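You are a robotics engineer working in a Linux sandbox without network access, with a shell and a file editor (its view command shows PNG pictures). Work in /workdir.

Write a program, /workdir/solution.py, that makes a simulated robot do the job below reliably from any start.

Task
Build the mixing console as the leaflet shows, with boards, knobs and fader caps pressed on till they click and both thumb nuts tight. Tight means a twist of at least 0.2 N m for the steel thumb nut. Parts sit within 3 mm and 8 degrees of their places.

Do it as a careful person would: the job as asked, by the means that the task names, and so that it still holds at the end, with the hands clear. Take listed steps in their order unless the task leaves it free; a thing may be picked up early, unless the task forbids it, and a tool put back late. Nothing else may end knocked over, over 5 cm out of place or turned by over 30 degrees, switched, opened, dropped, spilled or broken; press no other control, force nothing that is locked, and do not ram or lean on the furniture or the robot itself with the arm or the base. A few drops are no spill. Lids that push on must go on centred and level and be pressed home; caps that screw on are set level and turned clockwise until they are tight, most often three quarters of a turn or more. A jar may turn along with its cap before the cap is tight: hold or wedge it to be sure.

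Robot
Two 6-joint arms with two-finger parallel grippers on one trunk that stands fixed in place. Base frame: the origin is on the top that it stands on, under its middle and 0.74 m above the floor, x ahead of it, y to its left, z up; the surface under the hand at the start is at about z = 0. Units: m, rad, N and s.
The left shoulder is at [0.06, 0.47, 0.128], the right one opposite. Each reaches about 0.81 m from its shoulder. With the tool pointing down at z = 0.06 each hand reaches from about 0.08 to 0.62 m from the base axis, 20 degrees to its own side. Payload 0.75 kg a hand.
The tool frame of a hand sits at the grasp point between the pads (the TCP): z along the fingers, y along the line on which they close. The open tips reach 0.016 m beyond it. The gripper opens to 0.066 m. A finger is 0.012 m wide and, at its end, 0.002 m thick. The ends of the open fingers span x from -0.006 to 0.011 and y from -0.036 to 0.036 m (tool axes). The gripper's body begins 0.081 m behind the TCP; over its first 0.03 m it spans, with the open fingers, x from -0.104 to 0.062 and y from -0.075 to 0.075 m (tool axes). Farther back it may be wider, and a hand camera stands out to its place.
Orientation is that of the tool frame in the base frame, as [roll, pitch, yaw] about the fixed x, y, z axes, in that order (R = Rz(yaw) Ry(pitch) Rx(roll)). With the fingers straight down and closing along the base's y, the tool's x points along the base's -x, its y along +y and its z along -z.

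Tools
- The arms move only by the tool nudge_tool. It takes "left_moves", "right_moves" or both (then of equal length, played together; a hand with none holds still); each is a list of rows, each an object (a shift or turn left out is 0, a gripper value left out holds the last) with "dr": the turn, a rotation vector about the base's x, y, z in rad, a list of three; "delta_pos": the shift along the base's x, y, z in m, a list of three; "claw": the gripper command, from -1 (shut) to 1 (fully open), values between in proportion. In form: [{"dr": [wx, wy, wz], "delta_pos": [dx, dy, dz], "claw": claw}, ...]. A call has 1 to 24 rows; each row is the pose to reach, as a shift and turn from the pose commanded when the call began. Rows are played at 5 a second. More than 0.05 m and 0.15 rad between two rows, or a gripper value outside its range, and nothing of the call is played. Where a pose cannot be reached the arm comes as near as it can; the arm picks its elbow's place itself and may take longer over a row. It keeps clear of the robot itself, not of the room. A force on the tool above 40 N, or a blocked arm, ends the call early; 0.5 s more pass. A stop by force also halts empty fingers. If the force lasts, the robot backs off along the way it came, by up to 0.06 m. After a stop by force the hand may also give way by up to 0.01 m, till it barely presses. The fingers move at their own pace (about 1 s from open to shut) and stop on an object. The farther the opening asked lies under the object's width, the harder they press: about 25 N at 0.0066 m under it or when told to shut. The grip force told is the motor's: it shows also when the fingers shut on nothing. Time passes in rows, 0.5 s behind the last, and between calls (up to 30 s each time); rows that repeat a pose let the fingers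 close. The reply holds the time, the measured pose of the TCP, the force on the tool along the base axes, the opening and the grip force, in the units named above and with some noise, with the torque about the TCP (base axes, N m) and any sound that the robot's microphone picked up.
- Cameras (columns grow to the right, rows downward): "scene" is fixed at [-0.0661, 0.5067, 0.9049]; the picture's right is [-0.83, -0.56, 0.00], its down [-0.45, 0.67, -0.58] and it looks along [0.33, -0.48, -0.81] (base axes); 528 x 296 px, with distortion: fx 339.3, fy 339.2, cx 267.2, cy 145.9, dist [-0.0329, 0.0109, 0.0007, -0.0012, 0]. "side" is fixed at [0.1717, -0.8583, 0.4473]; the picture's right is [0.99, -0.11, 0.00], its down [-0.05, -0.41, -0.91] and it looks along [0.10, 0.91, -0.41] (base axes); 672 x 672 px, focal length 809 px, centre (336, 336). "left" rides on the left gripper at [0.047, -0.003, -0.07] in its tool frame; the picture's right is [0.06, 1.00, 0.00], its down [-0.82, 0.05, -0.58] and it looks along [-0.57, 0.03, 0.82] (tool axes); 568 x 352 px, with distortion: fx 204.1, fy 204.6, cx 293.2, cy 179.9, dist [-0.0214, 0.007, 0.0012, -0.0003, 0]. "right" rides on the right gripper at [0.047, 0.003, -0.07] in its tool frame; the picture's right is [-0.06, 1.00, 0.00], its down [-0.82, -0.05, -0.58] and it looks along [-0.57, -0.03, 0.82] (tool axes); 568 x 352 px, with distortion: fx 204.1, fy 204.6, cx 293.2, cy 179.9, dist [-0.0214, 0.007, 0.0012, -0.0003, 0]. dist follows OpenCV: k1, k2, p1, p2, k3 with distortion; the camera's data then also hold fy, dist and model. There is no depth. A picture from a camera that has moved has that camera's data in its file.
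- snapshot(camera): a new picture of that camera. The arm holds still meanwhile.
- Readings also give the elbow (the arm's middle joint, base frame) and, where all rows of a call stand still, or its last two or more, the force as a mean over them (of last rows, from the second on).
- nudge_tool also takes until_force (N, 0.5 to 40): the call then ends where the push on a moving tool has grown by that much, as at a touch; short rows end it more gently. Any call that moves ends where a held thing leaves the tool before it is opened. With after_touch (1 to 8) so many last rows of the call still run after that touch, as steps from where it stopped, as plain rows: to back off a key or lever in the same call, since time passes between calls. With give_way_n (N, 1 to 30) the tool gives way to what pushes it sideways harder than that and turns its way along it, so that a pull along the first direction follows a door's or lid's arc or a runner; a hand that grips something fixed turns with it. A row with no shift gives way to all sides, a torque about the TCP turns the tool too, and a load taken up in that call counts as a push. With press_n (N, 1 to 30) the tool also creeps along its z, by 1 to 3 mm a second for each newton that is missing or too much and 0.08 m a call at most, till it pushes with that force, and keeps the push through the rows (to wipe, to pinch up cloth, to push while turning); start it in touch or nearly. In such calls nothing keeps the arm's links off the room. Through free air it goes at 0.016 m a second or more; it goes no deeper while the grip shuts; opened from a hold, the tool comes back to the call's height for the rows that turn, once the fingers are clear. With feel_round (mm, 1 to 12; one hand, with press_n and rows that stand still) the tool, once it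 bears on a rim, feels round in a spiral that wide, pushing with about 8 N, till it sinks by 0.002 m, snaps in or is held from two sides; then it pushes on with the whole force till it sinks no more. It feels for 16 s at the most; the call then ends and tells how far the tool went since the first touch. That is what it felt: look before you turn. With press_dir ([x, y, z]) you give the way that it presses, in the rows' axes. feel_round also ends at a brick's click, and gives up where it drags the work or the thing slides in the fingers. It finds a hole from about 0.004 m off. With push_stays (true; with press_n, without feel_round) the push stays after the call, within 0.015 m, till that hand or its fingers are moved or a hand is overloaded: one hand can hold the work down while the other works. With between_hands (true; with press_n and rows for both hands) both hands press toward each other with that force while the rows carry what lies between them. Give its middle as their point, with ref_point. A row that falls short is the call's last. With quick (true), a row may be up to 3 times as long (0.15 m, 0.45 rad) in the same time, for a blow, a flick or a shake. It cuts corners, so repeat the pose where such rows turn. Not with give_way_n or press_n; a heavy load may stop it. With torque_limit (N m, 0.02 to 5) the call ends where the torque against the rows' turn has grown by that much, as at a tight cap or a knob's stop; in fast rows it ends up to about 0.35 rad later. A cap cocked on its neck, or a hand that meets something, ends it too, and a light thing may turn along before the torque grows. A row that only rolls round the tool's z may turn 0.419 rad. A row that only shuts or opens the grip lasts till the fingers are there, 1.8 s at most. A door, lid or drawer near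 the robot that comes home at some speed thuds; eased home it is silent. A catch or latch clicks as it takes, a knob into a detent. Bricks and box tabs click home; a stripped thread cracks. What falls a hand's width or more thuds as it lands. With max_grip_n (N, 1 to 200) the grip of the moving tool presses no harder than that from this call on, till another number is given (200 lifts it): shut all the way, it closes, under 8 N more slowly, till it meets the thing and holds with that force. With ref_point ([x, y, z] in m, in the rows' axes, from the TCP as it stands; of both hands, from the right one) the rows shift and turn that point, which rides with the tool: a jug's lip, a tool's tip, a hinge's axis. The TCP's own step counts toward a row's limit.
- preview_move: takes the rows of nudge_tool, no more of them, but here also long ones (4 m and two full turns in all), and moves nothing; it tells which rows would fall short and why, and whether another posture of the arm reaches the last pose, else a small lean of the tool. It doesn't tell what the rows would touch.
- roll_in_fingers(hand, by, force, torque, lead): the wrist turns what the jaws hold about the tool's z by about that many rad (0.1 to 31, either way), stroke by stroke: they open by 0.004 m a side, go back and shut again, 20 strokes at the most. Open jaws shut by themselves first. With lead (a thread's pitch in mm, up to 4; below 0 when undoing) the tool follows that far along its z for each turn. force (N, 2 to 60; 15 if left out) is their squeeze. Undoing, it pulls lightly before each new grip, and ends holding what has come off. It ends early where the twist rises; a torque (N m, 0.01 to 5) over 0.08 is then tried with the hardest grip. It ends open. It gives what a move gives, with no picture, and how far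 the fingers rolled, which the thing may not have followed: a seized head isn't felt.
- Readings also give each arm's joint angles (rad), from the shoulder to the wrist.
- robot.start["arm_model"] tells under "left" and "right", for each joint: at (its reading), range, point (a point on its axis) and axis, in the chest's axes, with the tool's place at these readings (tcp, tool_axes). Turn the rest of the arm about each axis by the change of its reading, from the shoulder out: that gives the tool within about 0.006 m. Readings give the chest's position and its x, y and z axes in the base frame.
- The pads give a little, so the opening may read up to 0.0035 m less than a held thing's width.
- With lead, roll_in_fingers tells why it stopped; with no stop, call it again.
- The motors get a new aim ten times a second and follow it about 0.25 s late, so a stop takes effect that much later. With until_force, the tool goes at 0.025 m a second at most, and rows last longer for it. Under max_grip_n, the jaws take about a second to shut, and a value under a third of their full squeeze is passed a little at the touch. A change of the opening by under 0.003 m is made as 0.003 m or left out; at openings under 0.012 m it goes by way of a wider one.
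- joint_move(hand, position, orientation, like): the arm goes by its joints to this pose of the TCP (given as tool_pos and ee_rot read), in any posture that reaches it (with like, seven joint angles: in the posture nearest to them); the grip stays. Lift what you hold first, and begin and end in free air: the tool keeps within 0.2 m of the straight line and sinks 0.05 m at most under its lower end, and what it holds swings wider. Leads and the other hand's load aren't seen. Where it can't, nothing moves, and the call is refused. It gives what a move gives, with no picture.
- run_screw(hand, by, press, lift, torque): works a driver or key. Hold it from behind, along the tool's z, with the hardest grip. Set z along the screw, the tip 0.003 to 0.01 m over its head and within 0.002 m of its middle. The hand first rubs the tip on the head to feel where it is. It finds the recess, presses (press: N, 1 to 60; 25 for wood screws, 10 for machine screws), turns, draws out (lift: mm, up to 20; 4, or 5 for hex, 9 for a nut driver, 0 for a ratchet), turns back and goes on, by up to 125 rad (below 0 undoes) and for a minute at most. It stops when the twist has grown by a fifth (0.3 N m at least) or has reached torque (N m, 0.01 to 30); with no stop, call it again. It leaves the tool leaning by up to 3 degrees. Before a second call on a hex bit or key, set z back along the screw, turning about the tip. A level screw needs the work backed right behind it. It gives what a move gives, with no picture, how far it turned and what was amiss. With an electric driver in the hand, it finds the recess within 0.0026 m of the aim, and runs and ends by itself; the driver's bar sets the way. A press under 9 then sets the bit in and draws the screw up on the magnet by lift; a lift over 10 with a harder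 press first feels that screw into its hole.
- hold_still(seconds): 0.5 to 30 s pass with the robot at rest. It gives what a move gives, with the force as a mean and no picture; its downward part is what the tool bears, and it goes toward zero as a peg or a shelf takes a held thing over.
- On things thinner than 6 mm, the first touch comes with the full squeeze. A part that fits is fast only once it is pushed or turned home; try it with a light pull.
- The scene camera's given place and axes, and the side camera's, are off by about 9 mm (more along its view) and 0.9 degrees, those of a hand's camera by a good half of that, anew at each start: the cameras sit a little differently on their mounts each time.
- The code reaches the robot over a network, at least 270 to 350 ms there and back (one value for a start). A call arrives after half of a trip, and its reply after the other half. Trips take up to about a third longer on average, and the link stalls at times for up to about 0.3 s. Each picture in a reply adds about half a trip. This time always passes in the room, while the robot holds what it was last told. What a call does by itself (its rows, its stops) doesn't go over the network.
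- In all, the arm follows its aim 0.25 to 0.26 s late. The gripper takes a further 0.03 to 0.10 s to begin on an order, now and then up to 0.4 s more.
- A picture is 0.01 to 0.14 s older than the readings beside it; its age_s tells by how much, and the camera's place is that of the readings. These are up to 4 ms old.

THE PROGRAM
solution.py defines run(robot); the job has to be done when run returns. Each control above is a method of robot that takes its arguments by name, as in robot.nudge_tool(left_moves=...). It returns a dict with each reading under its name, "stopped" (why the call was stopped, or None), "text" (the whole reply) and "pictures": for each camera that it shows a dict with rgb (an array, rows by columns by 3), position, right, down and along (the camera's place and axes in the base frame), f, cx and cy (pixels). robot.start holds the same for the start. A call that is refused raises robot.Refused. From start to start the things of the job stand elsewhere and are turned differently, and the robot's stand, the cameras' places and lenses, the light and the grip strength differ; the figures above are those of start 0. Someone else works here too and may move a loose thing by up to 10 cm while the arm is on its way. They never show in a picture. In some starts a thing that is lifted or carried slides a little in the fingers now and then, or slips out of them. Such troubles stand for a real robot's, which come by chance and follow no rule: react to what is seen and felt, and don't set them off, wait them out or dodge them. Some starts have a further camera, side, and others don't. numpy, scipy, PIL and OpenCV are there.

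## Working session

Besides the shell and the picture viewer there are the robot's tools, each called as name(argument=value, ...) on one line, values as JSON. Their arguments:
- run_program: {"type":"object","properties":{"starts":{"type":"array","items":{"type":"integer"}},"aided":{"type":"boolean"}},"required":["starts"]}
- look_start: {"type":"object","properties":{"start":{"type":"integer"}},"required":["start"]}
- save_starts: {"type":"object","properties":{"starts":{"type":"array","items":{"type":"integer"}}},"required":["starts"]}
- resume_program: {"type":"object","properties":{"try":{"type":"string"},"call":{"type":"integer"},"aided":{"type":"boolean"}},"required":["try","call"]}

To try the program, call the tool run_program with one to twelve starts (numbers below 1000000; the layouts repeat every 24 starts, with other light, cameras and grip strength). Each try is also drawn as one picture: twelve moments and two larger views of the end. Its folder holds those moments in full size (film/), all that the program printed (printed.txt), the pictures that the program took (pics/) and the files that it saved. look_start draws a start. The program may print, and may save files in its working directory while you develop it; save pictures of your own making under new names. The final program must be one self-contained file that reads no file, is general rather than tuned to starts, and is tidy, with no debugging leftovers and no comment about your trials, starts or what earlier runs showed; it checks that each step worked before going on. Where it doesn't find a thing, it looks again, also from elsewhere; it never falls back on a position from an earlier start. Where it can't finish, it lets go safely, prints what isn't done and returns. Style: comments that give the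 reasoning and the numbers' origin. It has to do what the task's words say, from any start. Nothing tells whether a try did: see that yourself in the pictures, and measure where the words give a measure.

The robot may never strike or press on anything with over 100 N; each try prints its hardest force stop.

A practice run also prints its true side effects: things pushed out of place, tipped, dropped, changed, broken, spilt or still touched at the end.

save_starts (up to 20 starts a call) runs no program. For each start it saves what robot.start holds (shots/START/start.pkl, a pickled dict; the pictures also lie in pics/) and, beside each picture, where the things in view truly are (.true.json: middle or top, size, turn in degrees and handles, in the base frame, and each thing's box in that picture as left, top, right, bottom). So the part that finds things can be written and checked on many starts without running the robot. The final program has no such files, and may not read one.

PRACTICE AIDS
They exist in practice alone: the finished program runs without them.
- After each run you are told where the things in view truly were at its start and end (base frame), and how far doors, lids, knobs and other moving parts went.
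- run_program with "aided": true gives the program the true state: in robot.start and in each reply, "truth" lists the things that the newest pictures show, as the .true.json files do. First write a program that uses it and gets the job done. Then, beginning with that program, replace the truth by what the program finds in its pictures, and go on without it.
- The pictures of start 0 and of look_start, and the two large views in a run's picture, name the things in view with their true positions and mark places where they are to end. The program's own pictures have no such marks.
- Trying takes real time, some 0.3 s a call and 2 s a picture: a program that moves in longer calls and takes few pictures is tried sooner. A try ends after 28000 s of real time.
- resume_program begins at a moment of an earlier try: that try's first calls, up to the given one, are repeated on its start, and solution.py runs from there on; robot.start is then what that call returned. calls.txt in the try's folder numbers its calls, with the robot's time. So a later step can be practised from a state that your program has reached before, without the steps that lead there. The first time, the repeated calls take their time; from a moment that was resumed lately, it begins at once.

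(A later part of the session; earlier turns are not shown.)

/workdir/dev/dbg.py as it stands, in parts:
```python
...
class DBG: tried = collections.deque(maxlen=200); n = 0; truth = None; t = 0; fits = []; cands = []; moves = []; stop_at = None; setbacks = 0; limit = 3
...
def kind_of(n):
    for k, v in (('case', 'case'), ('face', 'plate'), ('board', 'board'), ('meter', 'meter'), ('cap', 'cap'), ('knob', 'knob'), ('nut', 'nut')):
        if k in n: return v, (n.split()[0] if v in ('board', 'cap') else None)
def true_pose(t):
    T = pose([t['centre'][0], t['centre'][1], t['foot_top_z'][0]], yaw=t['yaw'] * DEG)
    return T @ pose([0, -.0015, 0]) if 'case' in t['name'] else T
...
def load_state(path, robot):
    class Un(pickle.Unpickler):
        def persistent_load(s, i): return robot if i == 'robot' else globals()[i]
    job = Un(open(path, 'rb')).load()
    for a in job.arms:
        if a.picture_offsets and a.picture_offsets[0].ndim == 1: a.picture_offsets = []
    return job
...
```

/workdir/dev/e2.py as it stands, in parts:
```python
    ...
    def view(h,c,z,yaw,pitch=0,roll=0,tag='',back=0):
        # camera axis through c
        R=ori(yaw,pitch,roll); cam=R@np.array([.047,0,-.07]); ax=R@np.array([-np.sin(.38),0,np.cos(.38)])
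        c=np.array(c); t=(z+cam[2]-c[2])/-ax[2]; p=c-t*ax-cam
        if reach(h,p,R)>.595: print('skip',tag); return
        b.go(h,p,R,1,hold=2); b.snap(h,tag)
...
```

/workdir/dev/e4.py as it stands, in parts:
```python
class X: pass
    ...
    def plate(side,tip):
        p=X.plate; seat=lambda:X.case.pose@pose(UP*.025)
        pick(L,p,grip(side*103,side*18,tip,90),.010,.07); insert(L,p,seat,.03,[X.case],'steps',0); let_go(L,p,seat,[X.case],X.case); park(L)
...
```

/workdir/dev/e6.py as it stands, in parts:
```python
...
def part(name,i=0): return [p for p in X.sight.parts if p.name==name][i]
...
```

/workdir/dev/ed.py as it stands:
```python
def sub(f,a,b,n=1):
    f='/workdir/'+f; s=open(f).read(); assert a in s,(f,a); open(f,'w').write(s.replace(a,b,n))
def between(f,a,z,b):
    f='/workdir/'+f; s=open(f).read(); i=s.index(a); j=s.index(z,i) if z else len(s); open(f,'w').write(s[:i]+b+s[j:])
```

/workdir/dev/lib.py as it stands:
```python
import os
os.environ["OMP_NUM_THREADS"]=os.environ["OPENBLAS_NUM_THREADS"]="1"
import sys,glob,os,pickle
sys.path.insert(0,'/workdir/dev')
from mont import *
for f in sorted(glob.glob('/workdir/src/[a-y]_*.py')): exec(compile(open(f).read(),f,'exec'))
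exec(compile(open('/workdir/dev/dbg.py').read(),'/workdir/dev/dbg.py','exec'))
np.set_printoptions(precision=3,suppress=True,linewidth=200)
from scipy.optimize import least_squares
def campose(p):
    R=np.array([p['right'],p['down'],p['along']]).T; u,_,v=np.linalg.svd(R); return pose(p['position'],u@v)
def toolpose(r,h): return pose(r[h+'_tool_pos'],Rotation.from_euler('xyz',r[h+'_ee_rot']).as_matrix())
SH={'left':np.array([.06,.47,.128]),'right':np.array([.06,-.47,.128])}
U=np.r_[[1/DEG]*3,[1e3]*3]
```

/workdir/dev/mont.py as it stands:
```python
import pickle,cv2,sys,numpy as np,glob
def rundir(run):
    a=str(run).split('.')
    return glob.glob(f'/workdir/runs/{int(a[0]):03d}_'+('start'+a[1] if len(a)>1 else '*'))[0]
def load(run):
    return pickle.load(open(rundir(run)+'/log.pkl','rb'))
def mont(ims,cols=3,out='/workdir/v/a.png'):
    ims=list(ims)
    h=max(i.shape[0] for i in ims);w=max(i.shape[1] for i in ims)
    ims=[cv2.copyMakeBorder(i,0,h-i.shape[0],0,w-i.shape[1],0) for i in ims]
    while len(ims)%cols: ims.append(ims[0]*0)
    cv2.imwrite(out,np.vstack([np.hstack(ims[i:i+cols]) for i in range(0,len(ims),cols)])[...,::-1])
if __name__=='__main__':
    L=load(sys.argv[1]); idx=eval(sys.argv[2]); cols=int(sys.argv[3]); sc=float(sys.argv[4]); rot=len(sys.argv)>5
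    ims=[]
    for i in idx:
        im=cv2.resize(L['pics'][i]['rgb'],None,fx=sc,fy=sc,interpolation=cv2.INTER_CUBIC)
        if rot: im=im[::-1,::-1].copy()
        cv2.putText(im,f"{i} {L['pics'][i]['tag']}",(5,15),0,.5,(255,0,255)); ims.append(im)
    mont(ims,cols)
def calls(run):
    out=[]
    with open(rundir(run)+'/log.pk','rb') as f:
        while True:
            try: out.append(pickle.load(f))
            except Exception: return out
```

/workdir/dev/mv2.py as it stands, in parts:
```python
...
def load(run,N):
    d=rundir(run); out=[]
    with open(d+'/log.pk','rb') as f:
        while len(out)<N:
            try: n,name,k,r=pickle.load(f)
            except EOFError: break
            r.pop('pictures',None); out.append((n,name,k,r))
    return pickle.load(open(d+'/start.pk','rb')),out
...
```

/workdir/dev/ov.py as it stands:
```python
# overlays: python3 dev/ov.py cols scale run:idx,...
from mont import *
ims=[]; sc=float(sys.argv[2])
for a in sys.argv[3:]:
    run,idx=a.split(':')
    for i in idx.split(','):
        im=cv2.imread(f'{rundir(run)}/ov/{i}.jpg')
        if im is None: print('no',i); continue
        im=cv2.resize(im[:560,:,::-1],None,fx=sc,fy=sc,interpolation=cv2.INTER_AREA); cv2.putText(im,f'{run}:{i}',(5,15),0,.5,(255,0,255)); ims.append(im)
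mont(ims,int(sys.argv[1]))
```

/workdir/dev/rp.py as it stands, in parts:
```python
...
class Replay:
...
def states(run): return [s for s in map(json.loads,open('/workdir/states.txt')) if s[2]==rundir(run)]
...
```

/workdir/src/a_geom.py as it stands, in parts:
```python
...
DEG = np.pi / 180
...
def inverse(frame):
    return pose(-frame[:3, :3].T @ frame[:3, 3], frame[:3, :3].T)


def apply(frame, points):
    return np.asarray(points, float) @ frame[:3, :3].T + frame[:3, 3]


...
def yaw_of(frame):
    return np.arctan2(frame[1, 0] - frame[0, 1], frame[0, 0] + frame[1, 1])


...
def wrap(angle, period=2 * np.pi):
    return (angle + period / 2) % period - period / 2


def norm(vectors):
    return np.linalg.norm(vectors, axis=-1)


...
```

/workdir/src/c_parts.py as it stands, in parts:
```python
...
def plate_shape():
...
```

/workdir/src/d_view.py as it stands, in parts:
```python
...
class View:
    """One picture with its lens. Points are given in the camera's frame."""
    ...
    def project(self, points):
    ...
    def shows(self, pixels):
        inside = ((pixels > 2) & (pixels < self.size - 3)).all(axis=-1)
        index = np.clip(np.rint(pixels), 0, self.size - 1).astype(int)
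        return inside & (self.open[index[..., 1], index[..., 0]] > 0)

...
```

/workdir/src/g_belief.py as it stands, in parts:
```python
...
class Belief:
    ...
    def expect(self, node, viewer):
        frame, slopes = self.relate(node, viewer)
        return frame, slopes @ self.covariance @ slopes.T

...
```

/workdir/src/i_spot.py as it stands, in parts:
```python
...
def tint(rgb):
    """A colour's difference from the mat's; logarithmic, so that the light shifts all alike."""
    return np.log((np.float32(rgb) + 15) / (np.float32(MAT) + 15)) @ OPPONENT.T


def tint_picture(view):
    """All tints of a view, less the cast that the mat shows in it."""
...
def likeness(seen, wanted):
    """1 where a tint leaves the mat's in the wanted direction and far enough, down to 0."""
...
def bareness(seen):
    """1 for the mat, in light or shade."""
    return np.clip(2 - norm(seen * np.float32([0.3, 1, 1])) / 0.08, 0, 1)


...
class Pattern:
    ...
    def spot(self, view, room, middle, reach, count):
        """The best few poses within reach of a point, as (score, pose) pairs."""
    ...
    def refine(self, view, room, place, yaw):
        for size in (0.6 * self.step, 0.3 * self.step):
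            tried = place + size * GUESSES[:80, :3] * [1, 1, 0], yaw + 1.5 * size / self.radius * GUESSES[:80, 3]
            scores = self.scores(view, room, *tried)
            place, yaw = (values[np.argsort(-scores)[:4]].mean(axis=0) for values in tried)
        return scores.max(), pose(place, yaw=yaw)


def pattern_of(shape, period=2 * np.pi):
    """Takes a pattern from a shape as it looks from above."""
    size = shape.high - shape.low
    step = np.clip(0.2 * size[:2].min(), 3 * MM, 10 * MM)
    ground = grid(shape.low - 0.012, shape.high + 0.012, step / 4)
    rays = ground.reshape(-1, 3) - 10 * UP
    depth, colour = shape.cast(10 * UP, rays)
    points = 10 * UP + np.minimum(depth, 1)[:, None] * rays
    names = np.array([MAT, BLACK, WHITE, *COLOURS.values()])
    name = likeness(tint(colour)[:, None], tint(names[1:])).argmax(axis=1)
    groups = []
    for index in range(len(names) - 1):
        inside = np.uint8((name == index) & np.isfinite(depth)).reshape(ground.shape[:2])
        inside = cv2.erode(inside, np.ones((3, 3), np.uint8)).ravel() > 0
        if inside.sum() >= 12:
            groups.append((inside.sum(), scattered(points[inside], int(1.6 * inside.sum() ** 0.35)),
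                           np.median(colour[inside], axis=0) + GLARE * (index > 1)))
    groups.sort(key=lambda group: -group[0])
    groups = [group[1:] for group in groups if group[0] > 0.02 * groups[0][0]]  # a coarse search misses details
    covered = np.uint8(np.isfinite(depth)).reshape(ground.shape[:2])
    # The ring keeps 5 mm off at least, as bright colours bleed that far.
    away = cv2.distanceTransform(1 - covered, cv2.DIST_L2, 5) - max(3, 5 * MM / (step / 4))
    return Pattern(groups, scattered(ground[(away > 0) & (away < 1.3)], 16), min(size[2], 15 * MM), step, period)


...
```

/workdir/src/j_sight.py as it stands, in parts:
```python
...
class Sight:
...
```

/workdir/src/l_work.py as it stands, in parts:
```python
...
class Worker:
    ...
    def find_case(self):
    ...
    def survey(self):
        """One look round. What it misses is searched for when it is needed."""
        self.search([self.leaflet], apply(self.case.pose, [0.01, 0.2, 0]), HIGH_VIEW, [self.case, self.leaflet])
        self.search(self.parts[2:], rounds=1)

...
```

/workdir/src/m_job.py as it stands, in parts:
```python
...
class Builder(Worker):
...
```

```bash
cd /workdir && W=200 ./nt 42.191 37 99 "plate [0-9]|GONE|SEARCH" | sed -E "s/\['.*//" ; echo; W=200 ./nt 42.75 17 99 "plate [0-9]|GONE|SEARCH"| sed -E "s/\['.*//" | tail -22
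```

```text
37 SEARCH [49. -25. 0.] 0.27 True 
42 cands plate 0.33/0.03/455 [50.9 -53.6]; plate 0.28/0.02/352 [47.2 -60.3];
42 SEARCH [40. -25. 0.] 0.27 True 
44 cands plate 0.32/0.06/144 [55. -54.7]; nut 0.87/0.00/60 [35.4 -3.7]; nut 0.87/0.00/54 [35.4 -7.4]; nut 0.85/0.00/51 [36.1 -8.9]; nut 0.87/0.00/60 [35.4 -3.7]; nut 0.87/0.00/54 [35.4 -7.4]; nut 0.85
44 SEARCH [31. -25. 0.] 0.27 True 
46 cands plate 0.46/0.09/341 [31.1 -16.2]; plate 0.45/0.06/275 [20.7 -41.9]; plate 0.37/0.03/215 [31.5 4.9]; plate 0.37/0.05/354 [32.6 -1.2]; meter 0.42/0.05/85 [33. -12.7]; nut 0.89/0.11/44 [25.2 -16
46 SEARCH [22. -25. 0.] 0.27 True 
48 cands plate 0.65/0.35/420 [29.3 -29.]; plate 0.53/0.06/462 [18.1 -38.3]; plate 0.50/0.07/414 [17.2 -38.7]; plate 0.42/0.06/305 [37.5 -15.3]; plate 0.39/0.11/226 [35.8 -6.6]; meter 0.40/0.28/41 [29.
48 SEARCH [13. -25. 0.] 0.27 True 
50 cands plate 0.56/0.09/352 [19.4 -17.7]; plate 0.48/0.07/301 [28.2 -23.2]; plate 0.51/0.06/395 [26.5 -32.3]; plate 0.38/0.16/296 [23.8 -41.2]; red board 0.29/0.10/142 [28.3 -34.4]; meter 0.41/0.10/1
50 SEARCH [4. -25. 0.] 0.27 True 
52 cands plate 0.49/0.08/415 [3.3 5.6]; plate 0.41/0.07/442 [10.6 8.8]; plate 0.46/0.20/259 [16. -22.6]; plate 0.44/0.05/338 [15.6 -22.8]; plate 0.39/0.07/214 [30.8 -17.5]; red board 0.35/0.10/125 [8.
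52 SEARCH [-5. -25. 0.] 0.27 True 
54 cands plate 0.46/0.22/183 [17.8 -26.1]; plate 0.45/0.10/216 [15.9 -15.7]; plate 0.47/0.11/266 [-5.6 2.2]; plate 0.40/0.12/362 [4. 1.2]; meter 0.44/0.21/77 [-0.3 14.8]; meter 0.56/0.19/78 [-0.5 12.9
54 SEARCH [49. 25. 0.] 0.27 True 
57 cands plate 0.28/0.05/280 [54.2 63.5]; meter 0.58/0.31/121 [43.1 58.1]; meter 0.55/0.33/96 [46.5 58.1]; nut 0.67/0.00/43 [41.9 40.8]; nut 0.58/0.00/59 [41.1 54.9];
57 SEARCH [40. 25. 0.] 0.27 True 
59 cands plate 0.31/0.03/346 [44.5 45.]; nut 0.79/0.00/54 [32.5 45.2]; nut 0.76/0.00/52 [33.9 45.5]; nut 0.72/0.00/54 [32.5 42.6];
59 SEARCH [31. 25. 0.] 0.27 True 
61 cands plate 0.32/0.02/507 [37.8 46.3]; yellow board 0.32/0.25/214 [26.3 18.5]; blue board 0.39/0.47/144 [25.2 41.5]; yellow cap 0.49/0.33/36 [25.4 20.7]; green cap 0.56/0.31/32 [25. 30.9]; green ca
61 SEARCH [22. 25. 0.] 0.27 True 
63 cands plate 0.51/0.05/382 [16.9 48.9]; plate 0.38/0.08/411 [14.1 37.4]; plate 0.39/0.10/352 [31. 41.8]; plate 0.28/0.07/335 [14.5 29.4]; red board 0.76/0.98/227 [20.7 26.3]; red board 0.37/0.55/210
63 SEARCH [13. 25. 0.] 0.27 True 
65 cands plate 0.41/0.16/246 [21.2 44.9]; plate 0.29/0.08/374 [21.1 22.3]; green board 0.79/0.94/153 [20.2 32.3]; green board 0.44/0.46/149 [19.2 32.4]; meter 0.54/0.18/70 [15.6 38.4]; meter 0.50/0.17
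65 SEARCH [4. 25. 0.] 0.27 True 
67 cands plate 0.49/0.08/288 [-4.5 24.9]; plate 0.48/0.07/369 [0. 20.8]; meter 0.83/0.99/89 [0.8 23.9]; meter 0.48/0.80/87 [0.4 24.1]; meter 0.64/0.35/119 [-1.1 35.8]; meter 0.58/0.28/93 [1.6 34.1]; n
67 SEARCH [-5. 25. 0.] 0.27 True 
69 cands plate 0.42/0.09/215 [5.6 34.2]; plate 0.41/0.06/369 [-2. 28.1]; plate 0.36/0.07/353 [-2.1 21.6]; nut 0.99/0.87/32 [-5.6 23.6]; nut 0.87/0.00/30 [0.1 31.9]; nut 0.87/0.00/30 [1.5 33.]; nut 0.8

28 SEARCH [22. -25. 0.] 0.27 True 
30 cands plate 0.34/0.07/283 [29.1 -35.]; plate 0.33/0.10/366 [35.8 -28.8]; plate 0.33/0.14/175 [46.2 -21.3]; plate 0.27/0.08/163 [48.1 -19.6]; plate 0.30/0.15/286 [31.1 -17.3]; red board 0.73/0.96/21
30 SEARCH [13. -25. 0.] 0.27 True 
32 cands plate 0.48/0.09/358 [34.9 -33.1]; plate 0.42/0.07/321 [43.5 -35.]; plate 0.37/0.10/191 [46.3 -21.9]; plate 0.38/0.12/333 [25.6 -19.7]; plate 0.38/0.13/176 [34.7 -11.8]; green board 0.60/0.99/
32 SEARCH [4. -25. 0.] 0.27 True 
34 cands plate 0.41/0.07/334 [15.7 -17.8]; plate 0.32/0.17/157 [17.6 -28.8]; plate 0.36/0.15/103 [32.1 -18.2]; plate 0.30/0.13/174 [32. -24.9]; plate 0.29/0.14/91 [32.1 -34.3];
34 SEARCH [-5. -25. 0.] 0.27 True 
36 cands plate 0.26/0.06/177 [7.2 -35.9];
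36 SEARCH [49. 25. 0.] 0.27 True 
41 cands plate 0.57/0.47/203 [55.6 12.7]; plate 0.39/0.06/347 [47. 19.6]; plate 0.33/0.05/376 [41.2 16.8]; knob 0.88/1.00/16 [47.3 27.7]; knob 0.90/1.00/32 [41.5 32.8]; knob 0.48/0.43/24 [45.8 15.3]; 
41 SEARCH [40. 25. 0.] 0.27 True 
43 cands plate 0.55/0.05/386 [35.1 29.6]; plate 0.49/0.09/289 [32.7 14.8]; plate 0.52/0.05/338 [38.9 9.7]; plate 0.53/0.15/234 [48.1 15.8]; knob 0.83/1.00/33 [35.5 8.1]; knob 0.83/1.00/23 [40.7 16.6];
43 SEARCH [31. 25. 0.] 0.27 True 
45 cands plate 0.57/0.13/485 [31.7 31.4]; plate 0.52/0.33/363 [28.5 29.4]; plate 0.51/0.08/310 [43.8 15.9]; plate 0.44/0.06/317 [34.5 15.1]; plate 0.41/0.17/246 [35.8 2.]; plate 0.40/0.07/244 [27.2 15
45 SEARCH [22. 25. 0.] 0.27 True 
47 cands plate 0.67/0.17/343 [22.6 28.6]; plate 0.49/0.14/383 [23.3 23.1]; plate 0.54/0.10/201 [48. 16.1]; plate 0.48/0.03/297 [33.1 14.];
47 SEARCH [13. 25. 0.] 0.27 True 
49 cands plate 0.56/0.33/375 [22.6 28.5]; plate 0.50/0.11/403 [35.4 31.]; plate 0.42/0.06/459 [38.8 28.]; plate 0.35/0.06/276 [37.5 37.2];
49 SEARCH [4. 25. 0.] 0.27 True 
51 cands plate 0.50/0.09/173 [28.9 15.]; plate 0.45/0.18/241 [23.2 26.5]; plate 0.39/0.04/328 [12.6 15.2]; plate 0.34/0.09/219 [19.5 26.2]; plate 0.39/0.45/205 [27.5 31.];
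51 SEARCH [-5. 25. 0.] 0.27 True 
53 cands plate 0.39/0.11/155 [23.3 19.1]; plate 0.38/0.14/145 [21.3 33.3]; plate 0.30/0.04/285 [10. 8.7];
```

```bash
cd /workdir/dev && python3 ov.py 3 0.5 42.191:46 42.191:48 42.191:50 42.75:43 42.75:45 42.75:47; cd ..; for d in runs/03[0-8]_*; do [ -f $d/start.pk ] && grep -q "SEARCH.*\['leaflet" $d/notes.txt && echo -n "$(basename $d | sed 's/_start/./'):$(grep ' look ' $d/notes.txt | grep -m1 'plate' | grep -oE '^\[[0-9]+' | tr -d '[') "; done
```

```text
030.73:37 030.74:40 030.76:39 030.77:37 030.78:37 030.80:39 030.81:37 030.83:39 030.84:39 030.85:38 030.86:41 030.87:37 036.100:35 036.88:41 036.89:41 036.90:33 036.91:35 036.92:37 036.93:269 036.94:39 036.96:35 036.97:40 036.98:37 036.99:35 038.101:37 038.102:35 038.103:37 038.104:41 038.105:37 038.106:39 038.107:39 038.108:39 038.109:216 038.110:37 038.111:36 038.167:258 
```

View /workdir/v/a.png

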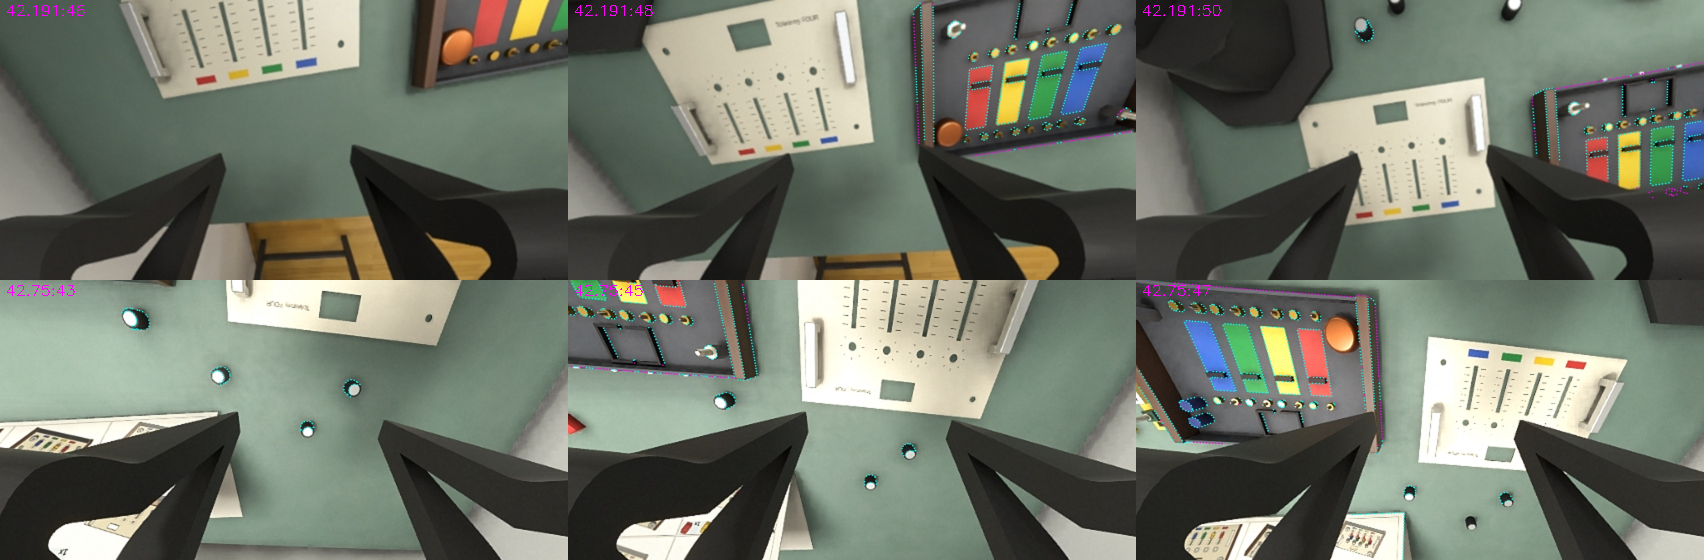

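```bash
cd /workdir/dev && sed -n 1,58p ../src/d_view.py && cat > pc.py <<'E'
# caches survey views that show the plate
from rp import *
for run in sys.argv[1:]:
    job=Builder(Replay(run,0)); out=[]
    truth={}
    for c in job.link.robot.L[:90]:
        for t in c[3].get('truth') or []:
            k=kind_of(t['name'])
            if k and k[0] in('plate','meter','board'): truth.setdefault(k,t)
    find=job.sight.find; stock=job.sight.take_stock
    def spy(arm,view,parts=None):
        stock(arm,view,parts)
        if parts is None and ('plate',None) in truth:
            T=true_pose(truth['plate',None]); fr=inverse(arm.camera.pose)@T
            sh=view.shows(view.project(apply(fr,job.plate.pattern.points))).mean()
            if sh>.55: out.append(dict(run=run,n=DBG.n,pic=job.link.robot.L[job.link.robot.i-1][3]['pictures'][arm.hand],open=np.packbits(view.open),cam=job.sight.belief.expect(arm.camera,None),T=T,shown=sh,case=job.case.pose))
    job.sight.take_stock=spy
    job.sight.find=lambda arm,view,part: find(arm,view,part) if part.kind in('case','leaflet') else None
    try: job.find_case(); job.survey()
    except (Stop,Setback): pass
    pickle.dump(out,open(f'cache/plate_{run}.pk','wb')); print(run,DBG.n,len(out),end='; ',flush=True)
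E
R=$(ls -d ../runs/0{30,36,38,42}_*/log.pk | sed -E 's|.*/0*([0-9]+)_start([0-9]+)/.*|\1.\2|'); echo $R | xargs -n 8 -P 2 timeout 550 python3 pc.py 2>&1 | cut -c1-1200
```

```text
# ---------------------------------------------------------------------------
# Fitting a shape's edges to a picture.
# ---------------------------------------------------------------------------

# Brightness and two colour differences. Colour counts more, since shadows
# change little but the brightness.
OPPONENT = np.array([[0.33, 0.34, 0.33], [0.8, -0.8, 0.0], [0.45, 0.45, -0.9]], np.float32)


class View:
    """One picture with its lens. Points are given in the camera's frame."""

    def __init__(self, picture):
        self.rgb = np.asarray(picture["rgb"], np.uint8)
        self.size = np.array(self.rgb.shape[1::-1])
        self.focal = np.array([picture["f"], picture.get("fy", picture["f"])])
        self.centre = np.array([picture["cx"], picture["cy"]]) - 0.5  # counted from a pixel's middle
        self.dist = np.array(picture.get("dist", np.zeros(5)), float)
        self.smooth = cv2.GaussianBlur(self.rgb.astype(np.float32), (0, 0), 0.7)
        self.open = np.ones(self.rgb.shape[:2], np.uint8)  # 0 where the fingers are

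    def project(self, points):
        depth = np.maximum(points[..., 2], 1e-3)
        x, y = np.clip(points[..., 0] / depth, -3, 3), np.clip(points[..., 1] / depth, -3, 3)
        k1, k2, p1, p2, k3 = self.dist
        r2 = x * x + y * y
        gain = 1 + r2 * (k1 + r2 * (k2 + r2 * k3))
        bent = np.stack([x * gain + 2 * p1 * x * y + p2 * (r2 + 2 * x * x),
                         y * gain + 2 * p2 * x * y + p1 * (r2 + 2 * y * y)], axis=-1)
        return bent * self.focal + self.centre

    def rays(self, pixels):
        flat = (np.asarray(pixels, float).reshape(-1, 1, 2) - self.centre) / self.focal
        flat = cv2.undistortPoints(flat, np.eye(3), self.dist).reshape(-1, 2)
        return np.c_[flat, np.ones(len(flat))]

    def shows(self, pixels):
        inside = ((pixels > 2) & (pixels < self.size - 3)).all(axis=-1)
        index = np.clip(np.rint(pixels), 0, self.size - 1).astype(int)
        return inside & (self.open[index[..., 1], index[..., 0]] > 0)

    def colours(self, pixels):
        """Colours at a two-dimensional array of pixel positions."""
        return cv2.remap(self.smooth, pixels.astype(np.float32), None, cv2.INTER_LINEAR,
                         borderMode=cv2.BORDER_REPLICATE)


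def cast_all(bodies, rays, background):
    """Casts rays from the camera at (shape, pose in the camera's frame) pairs."""
    depth, colour = np.full(len(rays), np.inf), np.tile(np.asarray(background, float), (len(rays), 1))
    for shape, frame in bodies:
        near, tint = shape.cast(inverse(frame)[:3, 3], rays @ frame[:3, :3])
        closer = near < depth
        depth[closer], colour[closer] = near[closer], tint[closer]
    return depth, colour

30.73 38 1; 30.84 35 0; 30.74 41 1; 30.85 39 2; 30.76 47 3; 30.86 42 2; 30.77 38 1; 30.78 38 0; 30.87 38 0; 30.80 40 1; 36.100 45 4; 30.81 38 1; 36.88 42 2; 30.83 40 1; 36.89 42 3; 36.90 36 1; 36.91 36 0; 36.92 38 1; 38.101 38 0; 38.102 36 0; 36.93 43 5; 38.103 38 1; 36.94 40 1; 38.104 42 1; 36.96 16 0; 38.105 38 0; 36.97 41 1; 38.106 40 1; 36.98 38 1; 38.107 40 1; 36.99 36 0; 38.108 40 1; 38.109 44 5; 38.110 38 1; 42.75 37 0; 38.111 37 0; 42.96 45 3; 38.167 71 3; 42.191 69 2; 42.239 66 2; 42.263 71 3; 42.62 37 1; 
```

```bash
cd /workdir/dev && cat > pd.py <<'E'
from lib import *
def views():
    for f in sorted(glob.glob('cache/plate_*.pk')):
        for d in pickle.load(open(f,'rb')):
            v=View(d['pic']); v.open=np.unpackbits(d['open'])[:v.open.size].reshape(v.open.shape); v.tints=tint_picture(v)
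            yield d,v
def test(pat,verbose=True):
    ok=tot=0; t0=time.time()
    for d,v in views():
        cam=d['cam'][0]; room=inverse(cam); T=d['T']
        F=pat.spot(v,room,cam[:3,3],1.15*cam[2,3],5)
        s,_=pat.refine(v,room,T[:3,3]*[1,1,0],yaw_of(T))
        E=[(norm((p-T)[:2,3])*1e3,abs(wrap(yaw_of(p)-yaw_of(T),2*np.pi))/DEG,sc) for sc,p in F]
        b=min(E,key=lambda e:e[0]+3*e[1]); g=b[0]<22 and b[1]<8; ok+=g; tot+=1
        if verbose and not g: print(d['run'],d['n'],f"shown {d['shown']:.2f} true {s:.2f} top {max(e[2] for e in E):.2f} nearest {b[0]:.0f}mm {b[1]:.0f}deg {b[2]:.2f}")
    print(ok,tot,time.time()-t0)
if __name__=='__main__':
    pat=pattern_of(plate_shape()); print(pat.members.sum(0),pat.weights,pat.wanted[0],len(pat.yaws),pat.step)
    test(pat)
    ims=[]
    for d,v in views():
        if (d['run'],d['n']) in(('42.191',48),('42.191',50)) or d['run']=='36.93' and d['shown']>.8:
            l=likeness(v.tints,pat.wanted[0]); b=bareness(v.tints)
            ims+=[v.rgb,np.uint8(np.dstack([l,b,0*l])*255)]
    mont([cv2.resize(i,None,fx=.7,fy=.7) for i in ims[:8]],4)
E
python3 pd.py
```

```text
[31.  8. 16.] [0.663 0.337 1.   ] [0.448 0.158 0.062] 59 0.01
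30.73 37 shown 0.59 true 0.69 top 0.61 nearest 38mm 12deg 0.61
30.76 41 shown 0.68 true 0.53 top 0.52 nearest 133mm 63deg 0.48
30.85 36 shown 0.63 true 0.28 top 0.56 nearest 95mm 63deg 0.53
30.85 38 shown 0.87 true 0.32 top 0.65 nearest 68mm 0deg 0.46
36.100 39 shown 0.68 true 0.54 top 0.53 nearest 142mm 38deg 0.42
36.100 41 shown 0.73 true 0.55 top 0.51 nearest 153mm 61deg 0.48
36.100 45 shown 0.63 true 0.31 top 0.36 nearest 203mm 28deg 0.36
36.88 39 shown 0.62 true 0.74 top 0.64 nearest 40mm 18deg 0.64
36.89 37 shown 0.62 true 0.65 top 0.54 nearest 71mm 32deg 0.54
36.89 39 shown 0.83 true 0.35 top 0.61 nearest 36mm 45deg 0.44
36.93 35 shown 0.62 true 0.42 top 0.55 nearest 82mm 81deg 0.55
36.93 37 shown 0.85 true 0.36 top 0.62 nearest 150mm 1deg 0.47
36.93 39 shown 0.65 true 0.30 top 0.60 nearest 147mm 1deg 0.39
36.93 41 shown 0.58 true 0.23 top 0.55 nearest 118mm 25deg 0.55
36.93 43 shown 0.70 true 0.32 top 0.52 nearest 117mm 29deg 0.52
36.94 39 shown 0.58 true 0.75 top 0.68 nearest 47mm 0deg 0.68
36.97 40 shown 0.56 true 0.73 top 0.61 nearest 38mm 7deg 0.61
38.109 36 shown 0.63 true 0.51 top 0.60 nearest 160mm 15deg 0.32
38.109 38 shown 0.87 true 0.32 top 0.64 nearest 152mm 10deg 0.34
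38.109 40 shown 0.69 true 0.24 top 0.62 nearest 107mm 59deg 0.42
38.109 42 shown 0.59 true 0.23 top 0.50 nearest 238mm 5deg 0.42
38.109 44 shown 0.66 true 0.37 top 0.50 nearest 101mm 40deg 0.50
38.167 48 shown 0.90 true 0.30 top 0.60 nearest 97mm 65deg 0.49
38.167 50 shown 0.80 true 0.30 top 0.52 nearest 304mm 6deg 0.26
38.167 54 shown 0.63 true 0.35 top 0.48 nearest 111mm 36deg 0.40
42.191 48 shown 0.86 true 0.49 top 0.65 nearest 109mm 58deg 0.33
42.191 50 shown 0.72 true 0.43 top 0.56 nearest 117mm 14deg 0.38
42.239 45 shown 0.77 true 0.26 top 0.65 nearest 121mm 9deg 0.53
42.239 47 shown 0.80 true 0.41 top 0.56 nearest 85mm 29deg 0.37
42.263 48 shown 0.80 true 0.43 top 0.63 nearest 113mm 56deg 0.30
42.263 50 shown 0.76 true 0.45 top 0.55 nearest 116mm 61deg 0.49
42.263 54 shown 0.68 true 0.31 top 0.49 nearest 125mm 20deg 0.34
42.96 37 shown 0.70 true 0.81 top 0.73 nearest 42mm 2deg 0.73
24 57 33.14710450172424
```

View /workdir/v/a.png

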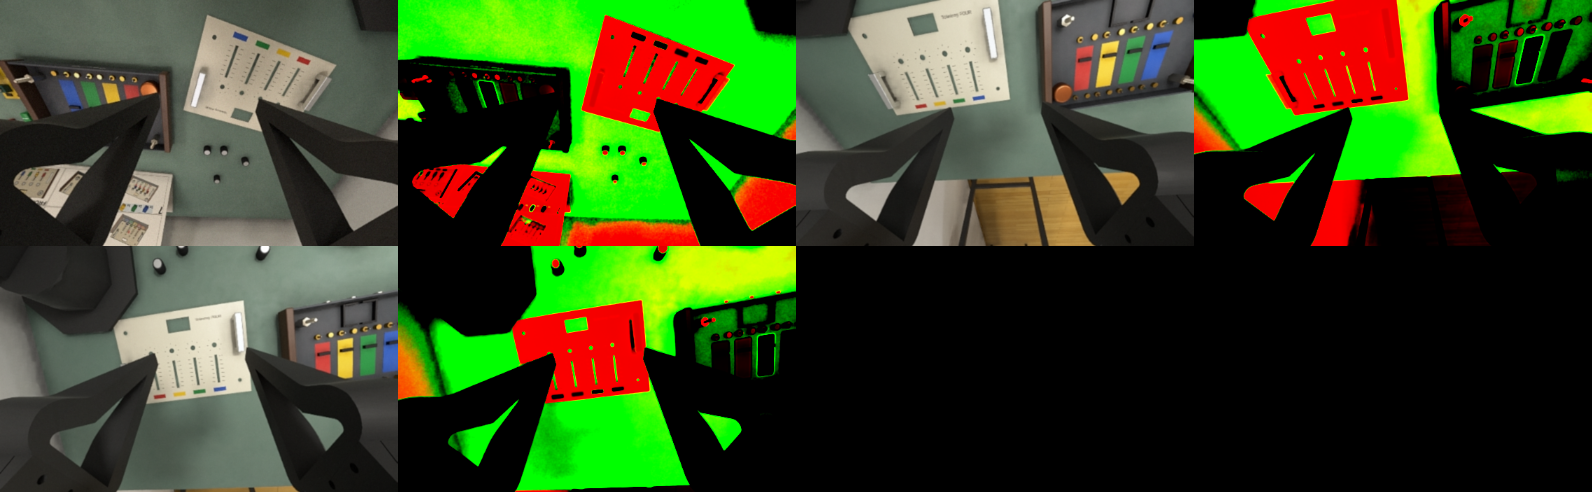

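```bash
cd /workdir/dev && sed -n 16,84p ../src/c_parts.py; python3 - <<'E'
from lib import *
class L: pass
s=Sight(None,Belief())
for p in s.parts[:13]+s.parts[-1:]:
    pat=p.pattern; n=np.cumsum(pat.members.sum(0)).astype(int)
    print(p.name,pat.members.sum(0),pat.weights,[pat.wanted[i-1] for i in n[:-1]])
print(s.parts[2].pattern.points[31:39]*1e3)
E
```

```text
LEVER_Y, SHAFT_Y = -22, 32  # on a board


def case_shape():
    solids = [box(0, 0, 244, 163, 0, FLOOR, SLATE, traced=False)]
    for name, x in LANES.items():
        solids += [patch(x, BOARD_Y, 26.3, 72.3, 6.3, COLOURS[name]), box(x, -1, 19.7, 5.9, 6.3, 11.5, (55, 55, 55))]
        for y in (BOARD_Y - 48, BOARD_Y + 48):
            solids += [cylinder(x + side, y, 8, FLOOR, BOARD_LEVEL, (200, 160, 65), (60, 45, 20)) for side in (11, -11)]
            solids.append(cylinder(x - 11, y, 4, BOARD_LEVEL, PIN_TOP, (90, 80, 70), (70, 55, 40), False))
    frame = dict(foot=FLOOR, top=11.7, colour=(55, 55, 55), side=(20, 20, 20))
    for side, stud in zip((1, -1), STUDS):
        solids += [box(side * 126.9, 0, 11.4, 167.2, 0, 30.2, (120, 85, 70), (50, 35, 25)),
                   box(0, side * 81, 242, 2.9, 0, PLATE_LEVEL, SLATE),
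                   cylinder(*stud, 6, PLATE_LEVEL, STUD_TOP - 1, STEEL, (150, 145, 135), False),
                   cylinder(*stud, 13, FLOOR, PLATE_LEVEL, (170, 165, 155), (55, 55, 52)),
                   box(side * 26.1, METER_Y, 2.9, 37, **frame)]
        solids += [box(side * 15, METER_Y + y, 21, 2.9, **frame) for y in (17, -17)]
    solids.append(cylinder(-99, -50, 33, FLOOR, 22, (175, 100, 50), (70, 35, 15), False))
    solids += [cylinder(99, y, 13.6, FLOOR, 24.6, (55, 60, 115), (20, 20, 50)) for y in (35, 56)]
    return Shape(solids)


def plate_shape():
    hole = (75, 90, 82)
    solids = [box(0, 0, 240.2, 165.2, 0, 2, CREAM), patch(0, METER_Y, 41.9, 23.9, 2, hole)]
    for name, x in LANES.items():
        solids += [patch(x, -31, 5, 53.8, 2, hole), disc(x, BOARD_Y + SHAFT_Y, 8.8, 2, hole),
                   patch(x, -71, 23.9, 7.9, 2, COLOURS[name])]
    for stud, (x, y) in zip(STUDS, HANDLES):
        # The polished handles mirror what is round them, so their edges aren't used.
        solids += [disc(*stud, 7, 2, hole), box(x, y, 10.5, 64, 16.5, 27, STEEL, (140, 138, 128), False)]
        solids += [box(x, y + end, 8, 8, 2, 16.5, STEEL, (140, 138, 128), False) for end in (27, -27)]
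    return Shape(solids)


def board_shape(colour):
    return Shape([box(0, 0, 34, 108, 0, 1.6, colour),
                  disc(-11, 48, 4.8, 1.6, (95, 115, 100)), disc(-11, -48, 4.8, 1.6, (95, 115, 100)),
                  box(0, -13, 12, 58, 1.6, 12.6, (215, 215, 215), 0.6 * np.array(colour) + 20),
                  patch(0, -13, 2, 50, 12.6, BLACK),
                  box(0, LEVER_Y, 1.7, 8, 12.6, LEVER_TOP - 0.7, STEEL, (110, 108, 90)),
                  box(0, SHAFT_Y, 13.7, 13.7, 1.6, 12.4, (45, 80, 65)),
                  cylinder(0, SHAFT_Y, 6, 12.4, SHAFT_TOP, STEEL, (150, 150, 145), False),
                  box(4, 46, 9.8, 5.8, 1.6, 3.6, (50, 50, 50))], gloss=colour)


def meter_shape():
    return Shape([box(0, 0, 48, 29.8, 0, 21.1, (50, 48, 48)), patch(0, 2.3, 42.9, 20.2, 21.1, (240, 230, 185)),
                  patch(11, 5, 8, 3, 21.12, COLOURS["red"], False)])


def cap_shape(colour):
    return Shape([box(0, 0, 13.8, 21.9, 0, 12.5, colour, 0.62 * np.array(colour) - 12),
                  patch(0, 0, 12.3, 1.8, 12.5, WHITE)], gloss=colour)


def knob_shape():
    return Shape([cylinder(0, 0, 18, 0, 14.8, BLACK, (28, 28, 28)), cylinder(0, 0, 16.4, 14.8, 17, BLACK, BLACK),
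                  disc(0, 0, 12.8, 17, (175, 175, 175))])


def nut_shape():
    colours = (205, 203, 200), (80, 90, 82)
    return Shape([cylinder(0, 0, 24.2, 6, 14, *colours), cylinder(0, 0, 19, 3.5, 6, colours[0], colours[0], False),
                  cylinder(0, 0, 15.5, 0, 3.5, *colours),
                  disc(0, 0, 6.2, 14, BLACK), disc(0, 0, 6.2, -0.02, BLACK)], shiny=True)


case [29. 13. 11. 10.  9. 16.] [0.292 0.195 0.18  0.171 0.162 1.   ] [array([-0.576,  0.141, -0.099], dtype=float32), array([0.033, 0.319, 0.17 ], dtype=float32), array([0.298, 0.264, 0.825], dtype=float32), array([ 0.092, -0.118, -0.631], dtype=float32), array([-0.061, -0.373,  0.093], dtype=float32)]
leaflet [27. 15.] [1. 1.] [array([ 0.57 ,  0.141, -0.014], dtype=float32)]
plate [31.  8. 16.] [0.663 0.337 1.   ] [array([0.448, 0.158, 0.062], dtype=float32), array([-0.368,  0.017, -0.03 ], dtype=float32)]
red board [15.  7.  4. 16.] [0.455 0.311 0.235 1.   ] [array([0.011, 0.797, 0.379], dtype=float32), array([ 0.493,  0.141, -0.032], dtype=float32), array([-0.599, -0.227, -0.084], dtype=float32)]
yellow board [15.  7.  4. 16.] [0.455 0.311 0.235 1.   ] [array([0.298, 0.264, 0.825], dtype=float32), array([ 0.493,  0.141, -0.032], dtype=float32), array([-0.599, -0.227, -0.084], dtype=float32)]
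green board [15.  7.  4. 16.] [0.455 0.311 0.235 1.   ] [array([-0.061, -0.373,  0.093], dtype=float32), array([ 0.493,  0.141, -0.032], dtype=float32), array([-0.599, -0.227, -0.084], dtype=float32)]
blue board [15.  7.  4. 16.] [0.455 0.311 0.235 1.   ] [array([ 0.092, -0.118, -0.631], dtype=float32), array([ 0.493,  0.141, -0.032], dtype=float32), array([-0.599, -0.227, -0.084], dtype=float32)]
meter [11.  7. 16.] [0.556 0.444 1.   ] [array([0.503, 0.173, 0.169], dtype=float32), array([-0.791,  0.166, -0.018], dtype=float32)]
red cap [13. 16.] [1. 1.] [array([0.011, 0.797, 0.379], dtype=float32)]
yellow cap [13. 16.] [1. 1.] [array([0.298, 0.264, 0.825], dtype=float32)]
green cap [13. 16.] [1. 1.] [array([-0.061, -0.373,  0.093], dtype=float32)]
blue cap [13. 16.] [1. 1.] [array([ 0.092, -0.118, -0.631], dtype=float32)]
nut [10. 16.] [1. 1.] [array([ 0.438,  0.148, -0.015], dtype=float32)]
knob [ 8.  4. 16.] [0.586 0.414 1.   ] [array([ 0.302,  0.141, -0.032], dtype=float32), array([-1.033,  0.141, -0.032], dtype=float32)]
[[-16.247  66.237   2.02 ]
 [ 16.247  66.237   2.02 ]
 [-16.247  48.74    2.02 ]
 [ 16.247  48.74    2.02 ]
 [ -6.249  48.74    2.02 ]
 [ -6.249  66.237   2.02 ]
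 [  6.249  48.74    2.02 ]
 [  6.249  66.237   2.02 ]]
```

```bash
cd /workdir/dev && python3 - <<'E'
from ed import *
sub('src/i_spot.py','''    groups = [group[1:] for group in groups if group[0] > 0.02 * groups[0][0]]  # a coarse search misses details
''','''    # A coarse search misses details, and a hole shows only the mat.
    groups = [group[1:] for group in groups if group[0] > 0.02 * groups[0][0] and bareness(tint(group[2])) < 0.3]
''')
E
cat > pe.py <<'E'
from pd import *
import pd, lib
s=Sight(None,Belief())
print([(p.name,len(p.pattern.weights)) for p in s.parts[:13]+s.parts[-1:]])
pat=pattern_of(plate_shape())
if sys.argv[1]=='b':
    old=lib.likeness
    lib.likeness=lambda seen,wanted: old(seen,wanted)*(1-.7*bareness(seen))
test(pat)
E
python3 pe.py a > /tmp/a.txt & python3 pe.py b > /tmp/b.txt; wait; cat /tmp/a.txt; tail -n +2 /tmp/b.txt
```

```text
[('case', 6), ('leaflet', 2), ('plate', 2), ('red board', 4), ('yellow board', 4), ('green board', 4), ('blue board', 4), ('meter', 3), ('red cap', 2), ('yellow cap', 2), ('green cap', 2), ('blue cap', 2), ('nut', 2), ('knob', 3)]
30.85 36 shown 0.63 true 0.74 top 0.74 nearest 31mm 7deg 0.73
36.100 45 shown 0.63 true 0.77 top 0.37 nearest 218mm 16deg 0.35
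36.93 43 shown 0.70 true 0.83 top 0.62 nearest 42mm 20deg 0.59
38.109 44 shown 0.66 true 0.75 top 0.63 nearest 54mm 88deg 0.63
38.167 54 shown 0.63 true 0.65 top 0.51 nearest 80mm 83deg 0.49
42.263 54 shown 0.68 true 0.82 top 0.57 nearest 69mm 68deg 0.57
51 57 28.763663291931152Traceback (most recent call last):
  File "/workdir/dev/pe.py", line 9, in <module>
    test(pat)
    ~~~~^^^^^
  File "/workdir/dev/pd.py", line 14, in test
    b=min(E,key=lambda e:e[0]+3*e[1]); g=b[0]<22 and b[1]<8; ok+=g; tot+=1
ValueError: min() iterable argument is empty
```

```bash
cd /workdir/dev && cat > pf.py <<'E'
from pd import *
import lib
lib.note=lambda *a:None
res=[]
for d,v in views():
    s=Sight(None,Belief()); plate=s.parts[2]
    arm=types.SimpleNamespace(camera=types.SimpleNamespace(pose=d['cam'][0],frame=np.eye(4)),held=None)
    s.belief.expect=lambda *a:d['cam']; s.belief.learn=lambda *a:None
    DBG.tried.clear(); s.find(arm,v,plate); T=d['T']
    sh=[0,0]
    for p,f,fr in DBG.tried:
        P=d['cam'][0]@f.frame; w=int(abs(wrap(yaw_of(P)-yaw_of(T),2*np.pi))>.3 or norm((P-T)[:2,3])>.02); sh[w]=max(sh[w],f.share)
    res.append(f"{d['shown']:.2f}:{sh[0]:.2f}/{sh[1]:.2f}"+('' if plate.found else '-'))
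print(*sorted(res))
E
python3 pf.py
```

```text
0.56:1.00/0.29 0.56:1.00/0.30 0.58:1.00/0.31 0.58:1.00/0.45 0.59:1.00/0.30 0.59:1.00/0.43 0.61:1.00/0.33 0.61:1.00/0.34 0.61:1.00/0.35 0.62:0.99/0.31 0.62:1.00/0.29 0.62:1.00/0.30 0.62:1.00/0.30 0.62:1.00/0.30 0.62:1.00/0.31 0.63:0.00/0.10- 0.63:0.00/0.26- 0.63:0.99/0.31 0.63:1.00/0.29 0.63:1.00/0.32 0.63:1.00/0.32 0.63:1.00/0.33 0.65:1.00/0.35 0.66:0.00/0.23- 0.66:1.00/0.30 0.68:0.00/0.25- 0.68:0.99/0.54 0.68:1.00/0.32 0.68:1.00/0.51 0.69:1.00/0.30 0.69:1.00/0.32 0.69:1.00/0.34 0.70:0.32/0.18- 0.70:1.00/0.32 0.70:1.00/0.33 0.72:0.98/0.34 0.72:1.00/0.33 0.72:1.00/0.34 0.72:1.00/0.35 0.72:1.00/0.47 0.72:1.00/0.51 0.73:1.00/0.39 0.73:1.00/0.43 0.75:1.00/0.36 0.76:0.99/0.35 0.77:0.99/0.33 0.80:0.99/0.31 0.80:0.99/0.34 0.80:0.99/0.35 0.82:1.00/0.37 0.83:1.00/0.40 0.85:0.99/0.37 0.86:0.99/0.32 0.87:1.00/0.38 0.87:1.00/0.39 0.87:1.00/0.39 0.90:0.99/0.33
```

```bash
cd /workdir/dev && python3 - <<'E'
from lib import *
for s in map(json.loads,open('/workdir/states.txt')):
    if s[4]=='meter' and any(f'/0{k}_' in s[2] for k in (30,36,38,41,42)):
        try: j=load_state(f'{s[2]}/st/{s[3]}.pk',None)
        except Exception as e: continue
        m=[p.name for p in j.parts if not p.found]
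        if m: print(s[2][-12:],m)
E
cd ..; W=400 ./nt 42.96 17 99 "cands" | grep -oE '^[0-9]+|blue board [0-9./]+ \[[^]]*\]' | tr '\n' ' '; cd dev; python3 ov.py 3 0.5 42.96:25 42.96:27 42.96:29 || ls ../runs/042_start96/ov
```

```text
/030_start76 ['blue board']
036_start100 ['blue board']
/036_start93 ['plate']
038_start109 ['plate']
038_start167 ['plate', 'nut']
041_start215 ['plate']
/042_start96 ['blue board']
/042_start75 ['plate']
042_start239 ['plate']
042_start263 ['plate']
042_start191 ['plate']
18 20 22 blue board 0.46/0.48/236 [26. -39.3] blue board 0.37/0.56/227 [29.1 -36.4] blue board 0.39/0.48/200 [32.6 -35.4] 24 26 28 30 33 35 no 25
no 27
no 29
1.jpg
10.jpg
12.jpg
14.jpg
16.jpg
18.jpg
2.jpg
20.jpg
22.jpg
24.jpg
26.jpg
28.jpg
30.jpg
33.jpg
35.jpg
37.jpg
39.jpg
41.jpg
43.jpg
45.jpg
5.jpg
7.jpg[ WARN:0@0.009] global loadsave.cpp:275 findDecoder imread_('/workdir/runs/042_start96/ov/25.jpg'): can't open/read file: check file path/integrity
[ WARN:0@0.009] global loadsave.cpp:275 findDecoder imread_('/workdir/runs/042_start96/ov/27.jpg'): can't open/read file: check file path/integrity
[ WARN:0@0.009] global loadsave.cpp:275 findDecoder imread_('/workdir/runs/042_start96/ov/29.jpg'): can't open/read file: check file path/integrity
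Traceback (most recent call last):
  File "/workdir/dev/ov.py", line 10, in <module>
    mont(ims,int(sys.argv[1]))
    ~~~~^^^^^^^^^^^^^^^^^^^^^^
  File "/workdir/dev/mont.py", line 9, in mont
    h=max(i.shape[0] for i in ims);w=max(i.shape[1] for i in ims)
ValueError: max() iterable argument is empty
```

```bash
cd /workdir/dev && python3 ov.py 3 0.5 42.96:20 42.96:22 42.96:24 42.96:26 36.100:22 36.100:24 2>/dev/null; cd ..; W=900 ./nt 42.96 22 26 "cands" | cut -c1-900; W=2000 ./nt 36.100 17 300 "cands" | grep -oE '^[0-9]+|blue board [0-9./]+ \[[^]]*\]' | tr '\n' ' '
```

```text
22 cands plate 0.39/0.06/340 [42.5 -35.4]; plate 0.32/0.08/368 [37.1 -26.6]; green board 0.59/0.67/168 [26.1 -27.4]; green board 0.42/0.30/161 [29.6 -27.6]; blue board 0.46/0.48/236 [26. -39.3]; blue board 0.37/0.56/227 [29.1 -36.4]; blue board 0.39/0.48/200 [32.6 -35.4];
24 cands plate 0.41/0.09/430 [23.7 -20.1]; plate 0.39/0.10/299 [29.3 -11.1]; plate 0.33/0.08/274 [41.4 -27.2]; plate 0.30/0.06/261 [32.7 -34.6]; plate 0.29/0.12/239 [30.5 -41.9]; red board 0.72/0.95/194 [17.8 -21.8]; green board 0.56/0.98/152 [24.2 -27.2]; green board 0.53/0.45/189 [22.3 -27.2];
26 cands plate 0.46/0.05/354 [43.1 -32.6]; plate 0.37/0.08/364 [37. -29.6]; plate 0.36/0.05/238 [24.4 -15.6]; plate 0.35/0.07/320 [27.2 -27.5]; knob 0.48/0.00/21 [22.4 -54.2]; knob 0.48/0.00/21 [22.4 -54.2]; knob 0.48/0.00/21 [22.4 -54.2]; knob 0.48/0.00/21 [22.4 -54.2];
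18 20 22 24 blue board 0.28/0.09/110 [37.4 -22.2] 26 blue board 0.30/0.52/208 [11.7 -36.4] 28 30 33 35 202 blue board 0.28/0.09/108 [37.3 -22.1] 234 blue board 0.58/0.95/210 [14.6 -36.6] blue board 0.37/0.49/193 [12. -36.6] 
```

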